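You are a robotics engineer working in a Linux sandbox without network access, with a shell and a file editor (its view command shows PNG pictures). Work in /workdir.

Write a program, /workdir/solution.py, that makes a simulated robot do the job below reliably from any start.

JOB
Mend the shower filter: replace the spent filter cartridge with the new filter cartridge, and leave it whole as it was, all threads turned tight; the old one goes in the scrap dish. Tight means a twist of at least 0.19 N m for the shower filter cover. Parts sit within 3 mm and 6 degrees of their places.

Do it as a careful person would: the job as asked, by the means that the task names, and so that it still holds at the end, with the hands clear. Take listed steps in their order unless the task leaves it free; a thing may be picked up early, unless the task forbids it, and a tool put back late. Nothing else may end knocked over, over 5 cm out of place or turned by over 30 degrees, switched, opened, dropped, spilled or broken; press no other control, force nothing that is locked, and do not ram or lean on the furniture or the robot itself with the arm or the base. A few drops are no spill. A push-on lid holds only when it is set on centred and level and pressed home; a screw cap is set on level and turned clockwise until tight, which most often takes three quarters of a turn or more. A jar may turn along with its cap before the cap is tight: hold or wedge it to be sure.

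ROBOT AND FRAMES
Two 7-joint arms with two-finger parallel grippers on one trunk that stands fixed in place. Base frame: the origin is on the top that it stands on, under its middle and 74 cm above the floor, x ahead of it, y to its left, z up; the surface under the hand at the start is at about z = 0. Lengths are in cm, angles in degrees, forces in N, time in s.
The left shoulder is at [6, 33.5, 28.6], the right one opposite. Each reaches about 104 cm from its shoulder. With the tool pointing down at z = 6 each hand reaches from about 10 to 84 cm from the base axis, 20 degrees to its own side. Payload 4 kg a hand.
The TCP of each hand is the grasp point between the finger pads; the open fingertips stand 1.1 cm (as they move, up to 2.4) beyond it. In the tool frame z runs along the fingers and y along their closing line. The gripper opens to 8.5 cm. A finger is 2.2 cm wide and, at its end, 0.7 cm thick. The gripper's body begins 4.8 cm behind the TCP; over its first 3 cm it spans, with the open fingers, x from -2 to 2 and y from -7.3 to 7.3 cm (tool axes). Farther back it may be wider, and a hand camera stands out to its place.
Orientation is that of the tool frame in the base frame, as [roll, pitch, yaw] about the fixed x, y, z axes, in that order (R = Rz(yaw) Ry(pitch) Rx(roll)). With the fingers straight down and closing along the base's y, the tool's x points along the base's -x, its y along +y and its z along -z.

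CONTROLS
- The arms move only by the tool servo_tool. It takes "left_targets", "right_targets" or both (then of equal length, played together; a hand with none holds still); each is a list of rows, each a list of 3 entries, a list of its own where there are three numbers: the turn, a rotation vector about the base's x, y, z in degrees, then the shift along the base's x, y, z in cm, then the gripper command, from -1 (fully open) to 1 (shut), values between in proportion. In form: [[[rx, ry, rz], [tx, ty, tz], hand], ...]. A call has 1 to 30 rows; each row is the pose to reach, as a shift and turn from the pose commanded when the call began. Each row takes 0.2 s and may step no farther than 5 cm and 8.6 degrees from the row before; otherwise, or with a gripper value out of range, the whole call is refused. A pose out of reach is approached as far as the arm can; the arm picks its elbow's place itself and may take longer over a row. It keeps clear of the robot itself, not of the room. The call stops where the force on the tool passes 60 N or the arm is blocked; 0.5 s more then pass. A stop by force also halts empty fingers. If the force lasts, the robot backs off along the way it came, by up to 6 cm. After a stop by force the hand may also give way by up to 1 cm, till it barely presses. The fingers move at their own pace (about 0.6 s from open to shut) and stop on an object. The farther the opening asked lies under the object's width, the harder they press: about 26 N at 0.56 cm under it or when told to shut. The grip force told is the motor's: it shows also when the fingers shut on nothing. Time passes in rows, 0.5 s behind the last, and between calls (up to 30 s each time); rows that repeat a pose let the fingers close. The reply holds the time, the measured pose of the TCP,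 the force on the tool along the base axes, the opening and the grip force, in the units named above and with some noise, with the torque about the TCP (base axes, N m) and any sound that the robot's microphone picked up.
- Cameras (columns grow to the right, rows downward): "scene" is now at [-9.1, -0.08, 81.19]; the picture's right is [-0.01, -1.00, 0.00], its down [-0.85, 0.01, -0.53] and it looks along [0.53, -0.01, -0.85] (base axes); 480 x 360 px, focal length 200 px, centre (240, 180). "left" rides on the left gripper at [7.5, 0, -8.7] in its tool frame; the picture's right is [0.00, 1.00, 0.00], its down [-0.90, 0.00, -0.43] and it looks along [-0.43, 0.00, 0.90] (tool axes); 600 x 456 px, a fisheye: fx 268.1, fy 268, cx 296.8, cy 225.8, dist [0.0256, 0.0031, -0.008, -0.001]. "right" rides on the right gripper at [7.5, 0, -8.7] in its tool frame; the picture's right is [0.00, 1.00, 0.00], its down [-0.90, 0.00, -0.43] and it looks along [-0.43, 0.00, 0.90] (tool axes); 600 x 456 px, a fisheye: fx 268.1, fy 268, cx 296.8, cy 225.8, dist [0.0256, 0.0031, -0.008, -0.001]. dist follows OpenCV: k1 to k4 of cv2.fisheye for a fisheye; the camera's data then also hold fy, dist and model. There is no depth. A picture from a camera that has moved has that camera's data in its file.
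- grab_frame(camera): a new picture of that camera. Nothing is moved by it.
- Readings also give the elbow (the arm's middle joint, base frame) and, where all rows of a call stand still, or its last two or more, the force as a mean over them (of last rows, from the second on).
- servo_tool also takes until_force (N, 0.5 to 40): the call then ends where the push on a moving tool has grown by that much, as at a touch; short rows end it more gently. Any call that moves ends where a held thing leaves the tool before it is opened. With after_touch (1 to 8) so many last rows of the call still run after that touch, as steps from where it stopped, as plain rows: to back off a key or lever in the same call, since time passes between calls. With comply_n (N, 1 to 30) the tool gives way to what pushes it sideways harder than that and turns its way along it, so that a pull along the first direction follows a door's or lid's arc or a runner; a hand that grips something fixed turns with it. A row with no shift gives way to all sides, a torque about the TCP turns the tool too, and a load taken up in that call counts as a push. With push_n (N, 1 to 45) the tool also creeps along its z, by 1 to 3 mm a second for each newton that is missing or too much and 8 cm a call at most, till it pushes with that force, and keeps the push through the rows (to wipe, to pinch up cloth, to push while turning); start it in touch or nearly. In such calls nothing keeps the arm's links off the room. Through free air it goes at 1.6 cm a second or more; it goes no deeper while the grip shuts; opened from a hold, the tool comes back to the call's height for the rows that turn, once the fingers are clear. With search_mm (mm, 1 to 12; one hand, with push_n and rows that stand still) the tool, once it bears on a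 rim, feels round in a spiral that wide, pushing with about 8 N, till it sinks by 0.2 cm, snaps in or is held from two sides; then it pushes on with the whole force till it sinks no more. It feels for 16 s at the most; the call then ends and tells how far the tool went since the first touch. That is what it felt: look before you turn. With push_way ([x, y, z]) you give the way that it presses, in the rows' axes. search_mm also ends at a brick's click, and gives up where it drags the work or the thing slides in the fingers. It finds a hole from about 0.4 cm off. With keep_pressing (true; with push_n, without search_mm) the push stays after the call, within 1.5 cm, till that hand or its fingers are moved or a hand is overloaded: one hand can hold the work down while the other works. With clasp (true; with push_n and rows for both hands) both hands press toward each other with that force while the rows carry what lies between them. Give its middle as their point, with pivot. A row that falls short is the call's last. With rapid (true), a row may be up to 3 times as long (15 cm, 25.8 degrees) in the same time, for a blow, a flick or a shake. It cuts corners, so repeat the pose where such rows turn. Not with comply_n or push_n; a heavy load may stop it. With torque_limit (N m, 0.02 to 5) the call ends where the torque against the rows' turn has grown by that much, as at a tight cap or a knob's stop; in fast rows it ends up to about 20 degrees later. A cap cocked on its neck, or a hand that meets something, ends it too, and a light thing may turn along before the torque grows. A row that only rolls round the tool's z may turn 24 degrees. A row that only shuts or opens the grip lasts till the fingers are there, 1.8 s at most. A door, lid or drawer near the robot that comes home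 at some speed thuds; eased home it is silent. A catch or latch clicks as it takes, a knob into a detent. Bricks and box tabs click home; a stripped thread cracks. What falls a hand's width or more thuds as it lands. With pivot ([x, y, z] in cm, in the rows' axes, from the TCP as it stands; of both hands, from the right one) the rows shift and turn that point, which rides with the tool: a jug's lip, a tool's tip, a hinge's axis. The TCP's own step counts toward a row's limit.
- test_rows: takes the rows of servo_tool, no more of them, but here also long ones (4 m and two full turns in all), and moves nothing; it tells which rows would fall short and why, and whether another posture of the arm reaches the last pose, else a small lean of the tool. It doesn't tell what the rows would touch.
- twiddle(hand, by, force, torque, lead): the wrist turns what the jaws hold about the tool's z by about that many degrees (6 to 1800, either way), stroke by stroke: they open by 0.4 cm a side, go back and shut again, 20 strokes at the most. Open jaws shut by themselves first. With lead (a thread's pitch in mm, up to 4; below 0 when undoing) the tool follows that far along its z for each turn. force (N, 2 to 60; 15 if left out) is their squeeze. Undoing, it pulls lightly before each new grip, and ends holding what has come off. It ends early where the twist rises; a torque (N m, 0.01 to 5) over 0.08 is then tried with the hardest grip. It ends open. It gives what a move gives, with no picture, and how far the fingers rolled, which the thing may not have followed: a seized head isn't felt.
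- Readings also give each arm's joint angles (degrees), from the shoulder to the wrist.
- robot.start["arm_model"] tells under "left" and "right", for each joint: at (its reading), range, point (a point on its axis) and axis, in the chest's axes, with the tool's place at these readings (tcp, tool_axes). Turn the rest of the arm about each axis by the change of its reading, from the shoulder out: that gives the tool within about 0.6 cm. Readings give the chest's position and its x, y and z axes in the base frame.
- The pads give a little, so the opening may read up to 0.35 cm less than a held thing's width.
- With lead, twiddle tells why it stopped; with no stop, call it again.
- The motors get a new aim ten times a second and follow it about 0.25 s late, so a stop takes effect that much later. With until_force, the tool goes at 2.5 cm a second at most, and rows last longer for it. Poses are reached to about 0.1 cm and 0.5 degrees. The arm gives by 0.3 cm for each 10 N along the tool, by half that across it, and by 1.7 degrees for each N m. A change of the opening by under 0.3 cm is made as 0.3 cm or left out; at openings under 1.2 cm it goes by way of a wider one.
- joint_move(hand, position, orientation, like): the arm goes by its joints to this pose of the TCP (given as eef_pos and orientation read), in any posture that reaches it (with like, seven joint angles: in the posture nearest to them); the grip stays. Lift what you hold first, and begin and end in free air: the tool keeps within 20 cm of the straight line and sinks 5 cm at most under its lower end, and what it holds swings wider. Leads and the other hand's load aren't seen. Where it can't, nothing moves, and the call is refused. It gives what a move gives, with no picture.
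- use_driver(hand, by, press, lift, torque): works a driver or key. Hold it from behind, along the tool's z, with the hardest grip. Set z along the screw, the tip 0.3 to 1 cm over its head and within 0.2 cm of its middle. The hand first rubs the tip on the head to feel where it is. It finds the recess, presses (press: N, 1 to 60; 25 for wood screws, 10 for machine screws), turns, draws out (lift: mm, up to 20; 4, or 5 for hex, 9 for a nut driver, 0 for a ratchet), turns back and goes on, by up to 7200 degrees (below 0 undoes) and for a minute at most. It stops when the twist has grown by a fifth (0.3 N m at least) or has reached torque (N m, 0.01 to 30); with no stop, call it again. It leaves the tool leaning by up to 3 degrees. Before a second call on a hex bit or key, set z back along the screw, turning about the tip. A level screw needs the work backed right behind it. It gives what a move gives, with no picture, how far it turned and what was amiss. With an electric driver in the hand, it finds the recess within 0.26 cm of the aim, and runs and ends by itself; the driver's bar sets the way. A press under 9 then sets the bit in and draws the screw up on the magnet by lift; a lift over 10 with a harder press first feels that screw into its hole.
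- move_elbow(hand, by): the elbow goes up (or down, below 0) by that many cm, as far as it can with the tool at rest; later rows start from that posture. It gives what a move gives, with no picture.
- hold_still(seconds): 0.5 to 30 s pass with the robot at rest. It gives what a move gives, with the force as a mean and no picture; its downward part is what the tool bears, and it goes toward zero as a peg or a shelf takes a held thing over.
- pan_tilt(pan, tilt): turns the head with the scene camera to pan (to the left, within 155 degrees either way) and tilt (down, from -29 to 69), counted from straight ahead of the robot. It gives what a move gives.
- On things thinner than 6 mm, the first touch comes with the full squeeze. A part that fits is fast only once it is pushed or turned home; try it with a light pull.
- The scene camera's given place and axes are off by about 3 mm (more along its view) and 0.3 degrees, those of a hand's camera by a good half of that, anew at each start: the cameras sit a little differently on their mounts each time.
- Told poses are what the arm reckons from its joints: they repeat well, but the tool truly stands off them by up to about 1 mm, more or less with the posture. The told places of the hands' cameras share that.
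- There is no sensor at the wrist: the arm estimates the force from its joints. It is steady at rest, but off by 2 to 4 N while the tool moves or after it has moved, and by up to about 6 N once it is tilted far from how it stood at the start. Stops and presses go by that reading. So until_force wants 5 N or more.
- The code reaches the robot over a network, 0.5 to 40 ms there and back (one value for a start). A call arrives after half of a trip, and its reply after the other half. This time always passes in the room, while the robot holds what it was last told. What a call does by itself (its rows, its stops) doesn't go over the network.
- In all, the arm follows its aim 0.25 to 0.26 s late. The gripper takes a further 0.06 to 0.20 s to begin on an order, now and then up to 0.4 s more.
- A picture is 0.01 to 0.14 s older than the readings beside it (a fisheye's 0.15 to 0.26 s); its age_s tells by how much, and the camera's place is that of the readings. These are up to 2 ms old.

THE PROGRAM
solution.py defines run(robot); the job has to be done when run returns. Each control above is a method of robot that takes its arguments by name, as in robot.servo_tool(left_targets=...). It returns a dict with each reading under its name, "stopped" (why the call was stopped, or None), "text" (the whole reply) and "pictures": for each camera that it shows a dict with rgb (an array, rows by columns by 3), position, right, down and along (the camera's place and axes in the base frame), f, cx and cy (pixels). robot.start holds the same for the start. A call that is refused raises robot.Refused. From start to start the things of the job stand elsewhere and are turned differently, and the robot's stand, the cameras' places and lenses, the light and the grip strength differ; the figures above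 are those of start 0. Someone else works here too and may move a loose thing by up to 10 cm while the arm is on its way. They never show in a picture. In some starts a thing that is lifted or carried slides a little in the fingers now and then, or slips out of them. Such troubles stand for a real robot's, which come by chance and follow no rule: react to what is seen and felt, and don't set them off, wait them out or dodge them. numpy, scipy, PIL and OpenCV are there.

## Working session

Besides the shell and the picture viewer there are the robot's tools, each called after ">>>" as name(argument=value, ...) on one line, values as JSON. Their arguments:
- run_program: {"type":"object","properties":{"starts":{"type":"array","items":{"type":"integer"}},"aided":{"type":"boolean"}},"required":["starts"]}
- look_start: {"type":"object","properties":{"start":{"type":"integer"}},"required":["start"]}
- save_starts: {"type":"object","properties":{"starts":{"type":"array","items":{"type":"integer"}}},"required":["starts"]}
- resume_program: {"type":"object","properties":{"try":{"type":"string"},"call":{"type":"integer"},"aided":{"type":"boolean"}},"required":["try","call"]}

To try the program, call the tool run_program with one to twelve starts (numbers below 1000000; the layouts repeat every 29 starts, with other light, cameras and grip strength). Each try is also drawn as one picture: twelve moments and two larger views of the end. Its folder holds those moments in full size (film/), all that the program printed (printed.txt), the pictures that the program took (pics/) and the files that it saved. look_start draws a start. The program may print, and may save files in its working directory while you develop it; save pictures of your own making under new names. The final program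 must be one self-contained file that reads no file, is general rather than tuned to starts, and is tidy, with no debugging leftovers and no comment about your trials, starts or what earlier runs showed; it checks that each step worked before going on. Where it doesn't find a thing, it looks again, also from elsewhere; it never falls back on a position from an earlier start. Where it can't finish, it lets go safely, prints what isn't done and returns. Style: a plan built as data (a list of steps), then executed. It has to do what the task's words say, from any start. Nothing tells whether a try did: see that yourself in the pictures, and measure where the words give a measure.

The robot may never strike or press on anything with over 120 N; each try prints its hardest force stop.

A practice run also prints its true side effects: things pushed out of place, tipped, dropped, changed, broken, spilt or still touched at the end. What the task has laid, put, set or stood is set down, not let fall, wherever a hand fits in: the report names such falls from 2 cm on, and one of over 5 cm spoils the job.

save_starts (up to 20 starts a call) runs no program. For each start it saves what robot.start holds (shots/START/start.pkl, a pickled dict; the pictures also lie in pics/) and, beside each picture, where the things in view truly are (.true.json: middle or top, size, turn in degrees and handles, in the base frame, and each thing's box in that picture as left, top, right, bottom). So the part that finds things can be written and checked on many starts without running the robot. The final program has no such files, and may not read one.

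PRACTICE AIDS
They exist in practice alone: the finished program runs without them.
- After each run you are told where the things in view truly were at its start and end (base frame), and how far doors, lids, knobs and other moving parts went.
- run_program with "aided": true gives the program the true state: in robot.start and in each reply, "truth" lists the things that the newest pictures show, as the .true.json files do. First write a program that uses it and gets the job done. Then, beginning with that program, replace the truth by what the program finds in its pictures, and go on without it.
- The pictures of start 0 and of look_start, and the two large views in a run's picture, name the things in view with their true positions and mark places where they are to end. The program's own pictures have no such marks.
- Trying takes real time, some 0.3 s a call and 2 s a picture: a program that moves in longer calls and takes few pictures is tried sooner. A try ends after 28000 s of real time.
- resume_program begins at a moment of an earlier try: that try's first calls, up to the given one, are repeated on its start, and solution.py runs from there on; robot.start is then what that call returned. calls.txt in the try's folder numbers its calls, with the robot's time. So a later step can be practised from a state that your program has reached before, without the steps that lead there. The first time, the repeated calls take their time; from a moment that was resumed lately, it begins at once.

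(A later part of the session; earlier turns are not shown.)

>>> run_program(starts=[72,80,81,83,59,61,63,67,68,71,73,78], aided=true)

```text
start 72: the program ran to its end; ended at 510 s after 342 calls; force stops 0; side effects: none; picture: runs/040_start72/film.png
truly, at the start (base frame, cm): new filter cartridge middle [39.7, -7.8, 2.9], turned 154.0 degrees; shower filter cover middle [31.0, -9.9, 6.8], turned 0.0 degrees; scrap top [73.0, -9.3, 1.3], turned 0.0 degrees; shower filter leaflet middle [60.8, 12.7, 13.3], turned 3.0 degrees; shower filter work board middle [49.0, -7.5, 0.9], turned 0.0 degrees; shower filter base middle [31.0, -9.9, 4.8], turned 0.0 degrees
truly, at the end (base frame, cm): shower filter cover middle [31.0, -9.7, 6.8], turned 33.0 degrees; spent filter cartridge middle [72.8, -9.1, 3.3], turned -152.0 degrees; scrap top [73.0, -9.2, 1.3], turned 0.0 degrees; shower filter leaflet middle [60.8, 12.7, 13.3], turned 3.0 degrees; scrap dish middle [73.0, -9.2, 2.2], turned 0.0 degrees; shower filter work board middle [49.0, -7.4, 0.9], turned 0.0 degrees; shower filter base middle [31.0, -9.7, 4.8], turned -1.0 degrees
The filter has its new cartridge and is tight; the spent one is in the dish.

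start 80: the program ran to its end; ended at 497 s after 335 calls; force stops 0; side effects: none; picture: runs/040_start80/film.png
truly, at the start (base frame, cm): new filter cartridge middle [36.9, -18.9, 2.9], turned 124.0 degrees; shower filter cover middle [26.0, -14.9, 6.8], turned 0.0 degrees; scrap top [68.0, -14.3, 1.3], turned 0.0 degrees; shower filter leaflet middle [37.7, 9.0, 13.3], turned -4.0 degrees; shower filter work board middle [44.0, -12.5, 0.9], turned 0.0 degrees; shower filter base middle [26.0, -14.9, 4.8], turned 0.0 degrees; scrap dish middle [68.0, -14.3, 2.2], turned 0.0 degrees
truly, at the end (base frame, cm): shower filter cover middle [25.9, -14.8, 6.8], turned 60.0 degrees; spent filter cartridge middle [68.2, -14.8, 3.3], turned -3.0 degrees; scrap top [67.9, -14.3, 1.3], turned 0.0 degrees; scrap dish middle [67.9, -14.3, 2.2], turned 0.0 degrees; shower filter work board middle [43.9, -12.4, 0.9], turned 0.0 degrees; shower filter leaflet middle [37.7, 9.0, 13.3], turned -4.0 degrees
put the seal back: the fingers did not close on the seal
The filter has its new cartridge and is tight; the spent one is in the dish.

start 81: the program ran to its end; ended at 495 s after 332 calls; force stops 0; side effects: none; picture: runs/040_start81/film.png
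truly, at the start (base frame, cm): new filter cartridge middle [37.0, -11.6, 2.9], turned 89.0 degrees; shower filter cover middle [26.0, -14.9, 6.8], turned 0.0 degrees; scrap top [68.0, -14.3, 1.3], turned 0.0 degrees; shower filter leaflet middle [33.9, 10.5, 13.3], turned 4.0 degrees; shower filter work board middle [44.0, -12.5, 0.9], turned 0.0 degrees; shower filter base middle [26.0, -14.9, 4.8], turned 0.0 degrees; scrap dish middle [68.0, -14.3, 2.2], turned 0.0 degrees
truly, at the end (base frame, cm): shower filter cover middle [26.0, -14.8, 6.8], turned 59.0 degrees; spent filter cartridge middle [67.8, -14.6, 3.3], turned -130.0 degrees; scrap top [68.0, -14.3, 1.3], turned 0.0 degrees; scrap dish middle [68.0, -14.3, 2.2], turned 0.0 degrees; shower filter work board middle [44.0, -12.5, 0.9], turned 0.0 degrees; shower filter leaflet middle [33.9, 10.5, 13.3], turned 4.0 degrees
put the seal back: the seal is not as it was seen before
The filter has its new cartridge and is tight; the spent one is in the dish.

start 83: the program ran to its end; ended at 484 s after 320 calls; force stops 0; side effects: none; picture: runs/040_start83/film.png
truly, at the start (base frame, cm): new filter cartridge middle [42.7, -11.0, 2.9], turned 2.0 degrees; shower filter cover middle [26.0, -14.9, 6.8], turned 0.0 degrees; scrap top [68.0, -14.3, 1.3], turned 0.0 degrees; shower filter leaflet middle [45.6, 10.3, 13.3], turned -10.0 degrees; shower filter work board middle [44.0, -12.5, 0.9], turned 0.0 degrees; scrap dish middle [68.0, -14.3, 2.2], turned 0.0 degrees; shower filter base middle [26.0, -14.9, 4.8], turned 0.0 degrees
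truly, at the end (base frame, cm): shower filter cover middle [25.9, -14.9, 6.8], turned 60.0 degrees; spent filter cartridge middle [67.8, -15.1, 3.3], turned -170.0 degrees; scrap top [67.9, -14.3, 1.3], turned 0.0 degrees; scrap dish middle [67.9, -14.3, 2.2], turned 0.0 degrees; shower filter leaflet middle [45.6, 10.3, 13.3], turned -10.0 degrees; shower filter work board middle [43.9, -12.5, 0.9], turned 0.0 degrees
The filter has its new cartridge and is tight; the spent one is in the dish.

start 59: the program ran to its end; ended at 492 s after 317 calls; force stops 0; side effects: none; picture: runs/040_start59/film.png
truly, at the start (base frame, cm): new filter cartridge middle [40.6, 1.3, 2.9], turned -144.0 degrees; shower filter cover middle [55.8, -13.5, 6.8], turned 135.0 degrees; scrap top [25.7, 15.8, 1.3], turned 135.0 degrees; shower filter leaflet middle [33.6, -27.0, 13.3], turned 127.0 degrees; shower filter base middle [55.8, -13.5, 4.8], turned 135.0 degrees; shower filter work board middle [41.4, -2.5, 0.9], turned 135.0 degrees; scrap dish middle [25.7, 15.8, 2.2], turned 135.0 degrees
truly, at the end (base frame, cm): new filter cartridge middle [55.9, -13.6, 4.7], turned -139.0 degrees; shower filter cover middle [55.9, -13.6, 6.8], turned 165.0 degrees; spent filter cartridge middle [26.2, 15.8, 3.3], turned 175.0 degrees; scrap top [25.8, 15.7, 1.3], turned 135.0 degrees; scrap dish middle [25.8, 15.7, 2.2], turned 135.0 degrees; shower filter work board middle [41.5, -2.6, 0.9], turned 135.0 degrees
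The filter has its new cartridge and is tight; the spent one is in the dish.

start 61: the program ran to its end; ended at 497 s after 339 calls; force stops 0; side effects: none; picture: runs/040_start61/film.png
truly, at the start (base frame, cm): new filter cartridge middle [47.2, -1.2, 2.9], turned 36.0 degrees; shower filter cover middle [32.5, -9.8, 6.8], turned 45.0 degrees; scrap top [61.7, 20.3, 1.3], turned 45.0 degrees; shower filter leaflet middle [27.3, 24.9, 13.3], turned 55.0 degrees; shower filter work board middle [43.5, 4.6, 0.9], turned 45.0 degrees; scrap dish middle [61.7, 20.3, 2.2], turned 45.0 degrees; shower filter base middle [32.5, -9.8, 4.8], turned 45.0 degrees
truly, at the end (base frame, cm): shower filter cover middle [32.6, -9.8, 6.8], turned 78.0 degrees; spent filter cartridge middle [62.0, 19.9, 3.3], turned 56.0 degrees; scrap top [61.8, 20.3, 1.3], turned 45.0 degrees; scrap dish middle [61.8, 20.3, 2.2], turned 45.0 degrees; shower filter work board middle [43.6, 4.6, 0.9], turned 45.0 degrees; shower filter leaflet middle [27.3, 24.9, 13.3], turned 55.0 degrees
The filter has its new cartridge and is tight; the spent one is in the dish.

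start 63: the program ran to its end; ended at 509 s after 335 calls; force stops 0; side effects: none; picture: runs/040_start63/film.png
truly, at the start (base frame, cm): new filter cartridge middle [35.2, -3.1, 2.9], turned 161.0 degrees; shower filter cover middle [39.9, -19.0, 6.8], turned 90.0 degrees; scrap top [39.3, 23.0, 1.3], turned 90.0 degrees; shower filter base middle [39.9, -19.0, 4.8], turned 90.0 degrees; shower filter work board middle [37.5, -1.0, 0.9], turned 90.0 degrees; scrap dish middle [39.3, 23.0, 2.2], turned 90.0 degrees; shower filter leaflet middle [16.0, 3.9, 13.3], turned 91.0 degrees
truly, at the end (base frame, cm): new filter cartridge middle [39.7, -19.1, 4.7], turned 158.0 degrees; shower filter cover middle [39.7, -19.1, 6.8], turned 118.0 degrees; spent filter cartridge middle [39.5, 22.7, 3.3], turned 146.0 degrees; scrap top [39.2, 22.9, 1.3], turned 90.0 degrees; scrap dish middle [39.2, 22.9, 2.2], turned 90.0 degrees; shower filter leaflet middle [16.0, 3.9, 13.3], turned 91.0 degrees; shower filter work board middle [37.4, -1.1, 0.9], turned 90.0 degrees
The filter has its new cartridge and is tight; the spent one is in the dish.

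start 67: the program ran to its end; ended at 479 s after 316 calls; force stops 0; side effects: none; picture: runs/040_start67/film.png
truly, at the start (base frame, cm): new filter cartridge middle [38.3, 13.4, 2.4], turned 45.0 degrees; shower filter cover middle [55.8, -13.5, 6.8], turned 135.0 degrees; scrap top [25.7, 15.8, 1.3], turned 135.0 degrees; shower filter leaflet middle [25.3, -21.4, 13.3], turned 136.0 degrees; shower filter base middle [55.8, -13.5, 4.8], turned 135.0 degrees; scrap dish middle [25.7, 15.8, 2.2], turned 135.0 degrees; shower filter work board middle [41.4, -2.5, 0.9], turned 135.0 degrees
truly, at the end (base frame, cm): new filter cartridge middle [55.9, -13.5, 4.7], turned 45.0 degrees; shower filter cover middle [55.8, -13.6, 6.8], turned -175.0 degrees; spent filter cartridge middle [26.3, 15.8, 3.3], turned 174.0 degrees; scrap top [25.9, 15.9, 1.3], turned 135.0 degrees; scrap dish middle [25.9, 15.9, 2.2], turned 135.0 degrees; shower filter work board middle [41.4, -2.5, 0.9], turned 135.0 degrees
The filter has its new cartridge and is tight; the spent one is in the dish.

start 68: the program ran to its end; ended at 490 s after 320 calls; force stops 0; side effects: none; picture: runs/040_start68/film.png
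truly, at the start (base frame, cm): new filter cartridge middle [28.1, 1.9, 2.9], turned 37.0 degrees; shower filter cover middle [25.1, 24.0, 6.8], turned -90.0 degrees; scrap top [25.7, -18.0, 1.3], turned -90.0 degrees; shower filter leaflet middle [50.5, 1.5, 13.3], turned -103.0 degrees; shower filter work board middle [27.5, 6.0, 0.9], turned -90.0 degrees; shower filter base middle [25.1, 24.0, 4.8], turned -90.0 degrees; scrap dish middle [25.7, -18.0, 2.2], turned -90.0 degrees
truly, at the end (base frame, cm): new filter cartridge middle [25.0, 23.9, 4.7], turned 36.0 degrees; shower filter cover middle [25.0, 23.9, 6.8], turned -66.0 degrees; spent filter cartridge middle [25.1, -17.7, 3.3], turned -64.0 degrees; scrap top [25.6, -18.1, 1.3], turned -90.0 degrees; scrap dish middle [25.6, -18.1, 2.2], turned -90.0 degrees; shower filter work board middle [27.4, 5.9, 0.9], turned -90.0 degrees; shower filter leaflet middle [50.5, 1.5, 13.3], turned -103.0 degrees; shower filter base middle [25.0, 23.9, 4.8], turned -91.0 degrees
The filter has its new cartridge and is tight; the spent one is in the dish.

start 71: the program ran to its end; ended at 515 s after 338 calls; force stops 0; side effects: none; picture: runs/040_start71/film.png
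truly, at the start (base frame, cm): new filter cartridge middle [33.2, 0.5, 2.9], turned -127.0 degrees; shower filter cover middle [25.4, -9.8, 6.8], turned 45.0 degrees; scrap top [54.7, 20.3, 1.3], turned 45.0 degrees; scrap dish middle [54.7, 20.3, 2.2], turned 45.0 degrees; shower filter work board middle [36.4, 4.6, 0.9], turned 45.0 degrees; shower filter leaflet middle [28.9, 25.8, 13.3], turned 48.0 degrees; shower filter base middle [25.4, -9.8, 4.8], turned 45.0 degrees
truly, at the end (base frame, cm): shower filter cover middle [25.3, -9.8, 6.8], turned 101.0 degrees; spent filter cartridge middle [54.7, 19.9, 3.3], turned 50.0 degrees; scrap top [54.6, 20.3, 1.3], turned 45.0 degrees; scrap dish middle [54.6, 20.3, 2.2], turned 45.0 degrees; shower filter leaflet middle [28.9, 25.8, 13.3], turned 48.0 degrees; shower filter work board middle [36.4, 4.6, 0.9], turned 45.0 degrees
The filter has its new cartridge and is tight; the spent one is in the dish.

start 73: the program ran to its end; ended at 520 s after 341 calls; force stops 0; side effects: none; picture: runs/040_start73/film.png
truly, at the start (base frame, cm): new filter cartridge middle [24.2, 16.4, 2.9], turned 68.0 degrees; shower filter cover middle [25.1, 24.0, 6.8], turned -90.0 degrees; scrap top [25.7, -18.0, 1.3], turned -90.0 degrees; shower filter leaflet middle [53.5, 9.7, 13.3], turned -105.0 degrees; shower filter work board middle [27.5, 6.0, 0.9], turned -90.0 degrees; shower filter base middle [25.1, 24.0, 4.8], turned -90.0 degrees; scrap dish middle [25.7, -18.0, 2.2], turned -90.0 degrees
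truly, at the end (base frame, cm): new filter cartridge middle [25.1, 23.9, 4.7], turned 67.0 degrees; shower filter cover middle [25.1, 23.9, 6.8], turned -74.0 degrees; spent filter cartridge middle [25.2, -18.3, 3.3], turned -62.0 degrees; scrap top [25.7, -18.1, 1.3], turned -90.0 degrees; scrap dish middle [25.7, -18.1, 2.2], turned -90.0 degrees
screw the cover on tight: the cover slid in the fingers
The filter has its new cartridge and is tight; the spent one is in the dish.

start 78: the program ran to its end; ended at 505 s after 332 calls; force stops 0; side effects: none; picture: runs/040_start78/film.png
truly, at the start (base frame, cm): new filter cartridge middle [44.8, -15.6, 2.9], turned 157.0 degrees; shower filter cover middle [44.9, -24.0, 6.8], turned 90.0 degrees; scrap top [44.3, 18.0, 1.3], turned 90.0 degrees; scrap dish middle [44.3, 18.0, 2.2], turned 90.0 degrees; shower filter work board middle [42.5, -6.0, 0.9], turned 90.0 degrees; shower filter base middle [44.9, -24.0, 4.8], turned 90.0 degrees; shower filter leaflet middle [18.3, 2.6, 13.3], turned 92.0 degrees
truly, at the end (base frame, cm): new filter cartridge middle [45.2, -24.1, 4.7], turned 156.0 degrees; shower filter cover middle [45.1, -24.1, 6.8], turned 107.0 degrees; spent filter cartridge middle [45.0, 17.7, 3.3], turned 131.0 degrees; scrap top [44.4, 17.9, 1.3], turned 90.0 degrees; scrap dish middle [44.4, 17.9, 2.2], turned 90.0 degrees; shower filter leaflet middle [18.3, 2.6, 13.3], turned 92.0 degrees; shower filter work board middle [42.7, -6.1, 0.9], turned 90.0 degrees
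The filter has its new cartridge and is tight; the spent one is in the dish.
```

```bash
cd /workdir && ls && cat build.sh && wc -l src/* && ls -d [0-9]* 2>/dev/null | tail -20; ls tries 2>/dev/null | tail -20
```

```text
__pycache__
build.sh
dev
lay2.py
layouts.py
lg.py
mont.py
pics
runs
shots
solution.py
src
start0
v
#!/bin/bash
# final | spy | test FILE
cd /workdir
S="src/a_base.py src/b_hand.py src/c_vision.py src/d_room.py src/e_job.py"
if [ "$1" = final ]; then cat $S > solution.py; fi
if [ "$1" = spy ]; then cat $S dev/spy.py > solution.py; fi
if [ "$1" = test ]; then cat $S dev/spy.py $2 > solution.py; fi
python3 -m py_compile solution.py && wc -l solution.py
  118 src/a_base.py
  221 src/b_hand.py
  386 src/c_vision.py
   95 src/d_room.py
  769 src/e_job.py
 1589 total
```

```bash
cd /workdir && cat src/a_base.py src/b_hand.py
```

```text
"""Replace the cartridge of the shower filter.

One hand, the worker, moves the parts. The other, the holder, keeps the loose
base down while a part is pulled off its post. Lengths are in cm, angles in
degrees and forces in N, in the robot's base frame unless said otherwise.
"""
from dataclasses import dataclass

import cv2
import numpy as np
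from scipy.optimize import least_squares
from scipy.spatial.transform import Rotation

UP = np.array([0.0, 0.0, 1.0])

BOARD_LENGTH, BOARD_WIDTH, BOARD_TOP = 84.0, 14.0, 0.9
NEST_ON_BOARD = (-18.0, -2.4)
NEST_TOP, FLANGE_RADIUS, POST_TOP = 1.8, 2.9, 8.7
DISH_FLOOR, DISH_RIM = 1.3, 3.4
LEAFLET_WIDTH, LEAFLET_DEPTH, LEAFLET_TOP, LEAFLET_SLOPE = 42.0, 19.3, 26.5, 1.73
THREAD_ANGLE, THREAD_RISE = 1080.0, 0.6


@dataclass(frozen=True)
class Part:
    """A round part: seat is the height of its foot in the filter, bite that of
    the fingertips above its foot when it is gripped, and squeeze the opening
    asked for then (a soft part has to stay round). A snug one has to be pushed
    down the post."""
    name: str
    radius: float
    height: float
    seat: float
    bite: float
    snug: bool = False
    squeeze: float = 0.0


COVER = Part("cover", 2.9, 8.2, 2.7, 2.7)
SEAL = Part("seal", 1.5, 0.9, 7.6, 0.15, True, 2.4)
SCREEN = Part("sediment screen", 1.9, 0.9, 6.7, 0.15)
SPENT = Part("spent cartridge", 2.1, 4.0, 2.7, 1.3, True)
NEW = Part("new cartridge", 2.1, 4.0, 2.7, 1.3, True)


@dataclass
class Pose:
    """The middle of a part and the direction from its foot to its top."""
    centre: np.ndarray
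    axis: np.ndarray

    @property
    def tilt(self):
        return np.degrees(np.arccos(np.clip(self.axis[2], -1, 1)))


class Trouble(Exception):
    """A step did not work."""


def wrap(angle):
    return (angle + 180.0) % 360.0 - 180.0


def norm(vector):
    return np.linalg.norm(vector, axis=-1)


def unit(vector):
    return vector / np.maximum(norm(vector), 1e-9)[..., None]


def level(angle):
    """The horizontal unit vector at this bearing."""
    angle = np.radians(angle)
    return np.stack([np.cos(angle), np.sin(angle), 0 * angle], -1)


def bearing(vector):
    return np.degrees(np.arctan2(vector[..., 1], vector[..., 0]))


def at_height(point, z):
    return np.array([point[0], point[1], z], float)


def upright(part, point, foot):
    return Pose(at_height(point, foot + part.height / 2), UP)


def rests(part):
    """The tilts at which a part can rest, and the heights of its middle at these.
    The cover also rests on its nipple and its shoulder, with its mouth up."""
    return np.transpose([(0, part.height / 2), (90, part.radius)] + [(137, 3.7)] * (part is COVER))


def tipped(direction, tilt):
    """The unit vector that leans from the vertical toward a bearing."""
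    tilt = np.radians(tilt)[..., None]
    return np.sin(tilt) * level(direction) + np.cos(tilt) * UP


def pitch_of(pose):
    """How far a held part's top is tipped toward the camera; the pose is in the tool's axes."""
    return np.degrees(np.arctan2(pose.axis[0], -pose.axis[2]))


def across(axis):
    """Two unit vectors at right angles to the axis and to each other."""
    first = unit(np.cross(axis, [0.6, 0.7, 0.39]))
    return first, np.cross(axis, first)


def rim_points(part, pose):
    """Points round both ends of a part."""
    first, second = across(pose.axis)
    circle = level(np.arange(0, 360, 30.0))[:, :2] @ np.array([first, second]) * part.radius
    return np.vstack([pose.centre + circle + end * part.height / 2 * pose.axis for end in (-1, 1)])


# ---------------------------------------------------------------- the hands

WRIST = 31.0                # from the TCP to the wrist
SPAN = (27.5, 72.5)         # how near to the shoulder the wrist can be, and how far from it


def stance(position, heading, lean=(0.0, 0.0)):
    """A tool pose: the TCP, the bearing of the camera's side with the fingers
    down (not wrapped, so it also tells how the wrist is wound), and a lean
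    about the base's x and y."""
    return np.array([*position, heading, *lean[:2]], float)


def turn_of(stances):
    zero = np.zeros_like(stances[..., 3])
    lean = Rotation.from_rotvec(np.stack([stances[..., 4], stances[..., 5], zero], -1), degrees=True)
    return lean * Rotation.from_euler("xz", np.stack([zero + 180, stances[..., 3]], -1), degrees=True)


def backed(stances, distance):
    """The stances drawn back along the tool's axis."""
    shift = -distance * turn_of(stances).apply(UP)
    return stances + np.concatenate([shift, 0 * shift], -1)


def wrist_of(stances):
    return backed(stances, WRIST)[..., :3]


def lean_to(direction, angle):
    """The lean that tips the wrist toward a horizontal direction."""
    return angle * np.cross(UP, direction)


def tip_reach(gap):
    """How far the fingertips stand beyond the TCP."""
    return 1.1 + 5.715 * (np.sqrt(1 - (gap / 11.43 - 0.103) ** 2) - 0.768)


def hand_outline(gap):
    """Balls (x, y, z, radius; tool frame) round the hand, its camera and the camera's view."""
    tip, side = tip_reach(gap), gap / 2
    finger = np.array([(0.7, side + 0.4, tip - 0.4, 0.4), (-0.7, side + 0.4, tip - 0.4, 0.4),
                       (0, side + 0.8, tip - 2.4, 1.2), (0, side + 1.8, tip - 4.6, 1.7),
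                       (0, 5.3, -6.6, 2.0), (0, 2.0, -6.8, 2.0)])
    body = [(0, 0, -12, 4.2), (0, 0, -18, 5), (0, 0, -24, 5), (0, 0, -31, 5),
            (7.5, 0, -10, 2.5), (4.5, 0, -4.5, 0.8)]
    return np.vstack([finger, finger * [1, -1, 1, 1], body])


PALM_AND_WRIST = np.r_[4, 5, 10:17]


class Hand:
    """One arm. It keeps the stance last commanded, since rows count from that."""

    def __init__(self, robot, side, readings):
        self.robot, self.side, self.readings = robot, side, readings
        model = robot.start["arm_model"][side]
        self.shoulder = np.add(robot.start["chest position"], model["point"][1])
        self.swing_sign, self.roll_sign = np.sign(model["axis"][0][2]), np.sign(model["axis"][6][2])
        self.opening = self.gap
        self.aim = stance(self.position, self.radial(self.position) + self.wound)
        self.sync()

    def read(self, name):
        return np.array(self.readings[f"{self.side}_{name}"], float)

    @property
    def position(self):
        return self.read("eef_pos")

    @property
    def turn(self):
        return Rotation.from_euler("xyz", self.read("orientation"), degrees=True)

    @property
    def gap(self):
        return float(self.read("finger_gap"))

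    @property
    def wound(self):
        """How far the wrist's roll has taken the heading from the arm's own direction."""
        return self.roll_sign * self.read("joint angles")[6]

    def radial(self, point):
        return bearing(point - self.shoulder)

    def sync(self):
        """Take the measured pose as the commanded one."""
        back = -self.turn.apply(UP)
        lean = lean_to(unit(back * [1, 1, 0]), np.degrees(np.arccos(min(1.0, back[2]))))
        ahead = (Rotation.from_rotvec(-lean, degrees=True) * self.turn).apply([1, 0, 0])
        self.aim = stance(self.position, self.aim[3] + wrap(bearing(ahead) - self.aim[3]), lean)

    @property
    def twisted(self):
        """Whether the upper arm is turned so far round that its joints may run into their limits."""
        return abs(self.read("joint angles")[2]) > 70

    def straighten(self):
        """In free air, bring the arm into the posture with its elbow up."""
        like = [self.swing_sign * self.radial(self.position), 20, 0, 90, 0, 75, self.roll_sign * self.wound]
        self.readings.update(self.robot.joint_move(hand=self.side, position=self.position.tolist(),
                                                   orientation=self.read("orientation").tolist(),
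                                                   like=[float(angle) for angle in like]))
        self.aim[3] = self.radial(self.position) + self.wound
        self.sync()

    def rows(self, stances):
        turns = (turn_of(stances) * turn_of(self.aim).inv()).as_rotvec(degrees=True)
        grip = float(np.clip(1 - self.opening / 4.25, -1, 1))
        return [[turn.tolist(), (q[:3] - self.aim[:3]).tolist(), grip] for turn, q in zip(turns, stances)]

    def line(self, corners, step, spin):
        """Stances at even steps from the present aim through the corners."""
        corners = np.vstack([self.aim, corners])
        change = np.diff(corners, axis=0)
        effort = np.maximum(norm(change[:, :3]) / step, (abs(change[:, 3]) + norm(change[:, 4:])) / spin)
        marks = np.r_[0, np.cumsum(effort + 1e-6)]
        stops = np.linspace(0, marks[-1], int(np.ceil(marks[-1])) + 1)[1:]
        return np.stack([np.interp(stops, marks, column) for column in corners.T], -1)

    def within_reach(self, stances):
        """The stances, shifted toward or away from the shoulder as far as the arm's length demands."""
        offset = wrist_of(stances) - self.shoulder
        span = norm(offset[..., :2])
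        nearest, farthest = (np.sqrt(np.maximum(0, limit ** 2 - offset[..., 2] ** 2)) for limit in SPAN)
        shift = unit(offset * [1, 1, 0]) * (np.clip(span, nearest, farthest) - span)[..., None]
        return stances + np.concatenate([shift, 0 * shift], -1)

    def go(self, corners, step=4.0, spin=8.0, rest=1, pressing=False, **options):
        """Move through the stances; False if the hand was stopped or fell short."""
        path = self.line(corners, step, spin)
        path = self.line(np.vstack([self.within_reach(path)[:-1], path[-1]]), step, spin)
        path = np.vstack([path] + [path[-1]] * rest)
        for part in np.array_split(path, -(-len(path) // 30)):
            reply = self.robot.servo_tool(**{f"{self.side}_targets": self.rows(part)}, **options)
            self.readings.update(reply)
            before, self.aim = self.aim, part[-1].copy()
            lag = norm(self.position - self.aim[:3])
            twist = np.degrees((self.turn * turn_of(self.aim).inv()).magnitude())
            if reply["stopped"] or (not pressing and (lag > 0.7 or twist > 5)):
                if abs(self.aim[3] - before[3]) > 90:
                    self.aim[3] = self.radial(self.position) + self.wound
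                self.sync()
                return False
        return True

    def reach(self, corners, **options):
        if not self.go(corners, **options):
            raise Trouble(f"the {self.side} hand did not get where it was sent")

    def shifted(self, shift, roll=0.0):
        return self.aim + stance(shift, roll)

    def at(self, z):
        return np.r_[self.aim[:2], z, self.aim[3:]]

    def settle(self, target, **options):
        """Reach the stance and take out what friction leaves of the error."""
        self.reach(target, **options)
        for _ in range(2):
            error = target[:3] - self.position
            if norm(error[:2]) < 0.05 and abs(error[2]) < 0.08:
                return
            self.reach(self.shifted(0.8 * error))

    def grip(self, opening):
        self.opening = opening
        self.go(self.aim, rest=0, pressing=True)

    def feel_down(self, lowest, expected):
        """Sink until something bears the hand; False if nothing does. A stop
        above the expected height is tried again, as the force reading drifts."""
        for _ in range(6):
            if self.go(self.at(lowest), step=0.35, rest=0, until_force=5):
                return False
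            touch = self.position[2]
            if touch < expected + 0.25:
                return True
            self.go(self.at(touch - 0.4), pressing=True)
            if self.position[2] > touch - 0.13:
                self.go(self.at(touch), pressing=True)
                return True
        return True

    def push_down(self, lowest, force):
        """Press on down to a height, with about this force at the most, and ease off again."""
        for _ in range(30):
            push = self.read("ft_force")[2]
            if self.position[2] < lowest + 0.1 or push > force or self.position[2] - self.aim[2] > 2.5:
                break
            sink = 0.7 if push < 20 and self.aim[2] > lowest + 0.2 else 0.3
            self.go(self.shifted(-sink * UP), step=0.35, rest=0, pressing=True)
        reached = self.position[2]
        self.go(self.at(reached), rest=0, pressing=True)
        return reached

    def strain(self, stances):
        """A cost that grows as stances near the limits of the arm's reach and the wrist's roll."""
        wrist = wrist_of(stances)
        span = norm(wrist - self.shoulder)
        roll = abs(stances[..., 3] - self.radial(wrist))
        return np.maximum(0, 29 - span) + np.maximum(0, span - 68.5) + np.maximum(0, roll - 135) / 10

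    def unwound(self, heading, point):
        """The heading that points the same way with the wrist wound least."""
        radial = self.radial(point)
        return radial + wrap(heading - radial)

    def lean_for(self, position):
        """The least lean with which the hand reaches a position from above."""
        outward = unit((position - self.shoulder) * [1, 1, 0])
        for angle in sorted(np.arange(-30.0, 31.0), key=abs):
            wrist = position + WRIST * (np.sin(np.radians(angle)) * outward + np.cos(np.radians(angle)) * UP)
            if SPAN[0] < norm(wrist - self.shoulder) < SPAN[1] - 2:
                return lean_to(outward, angle)
        return np.zeros(3)
```

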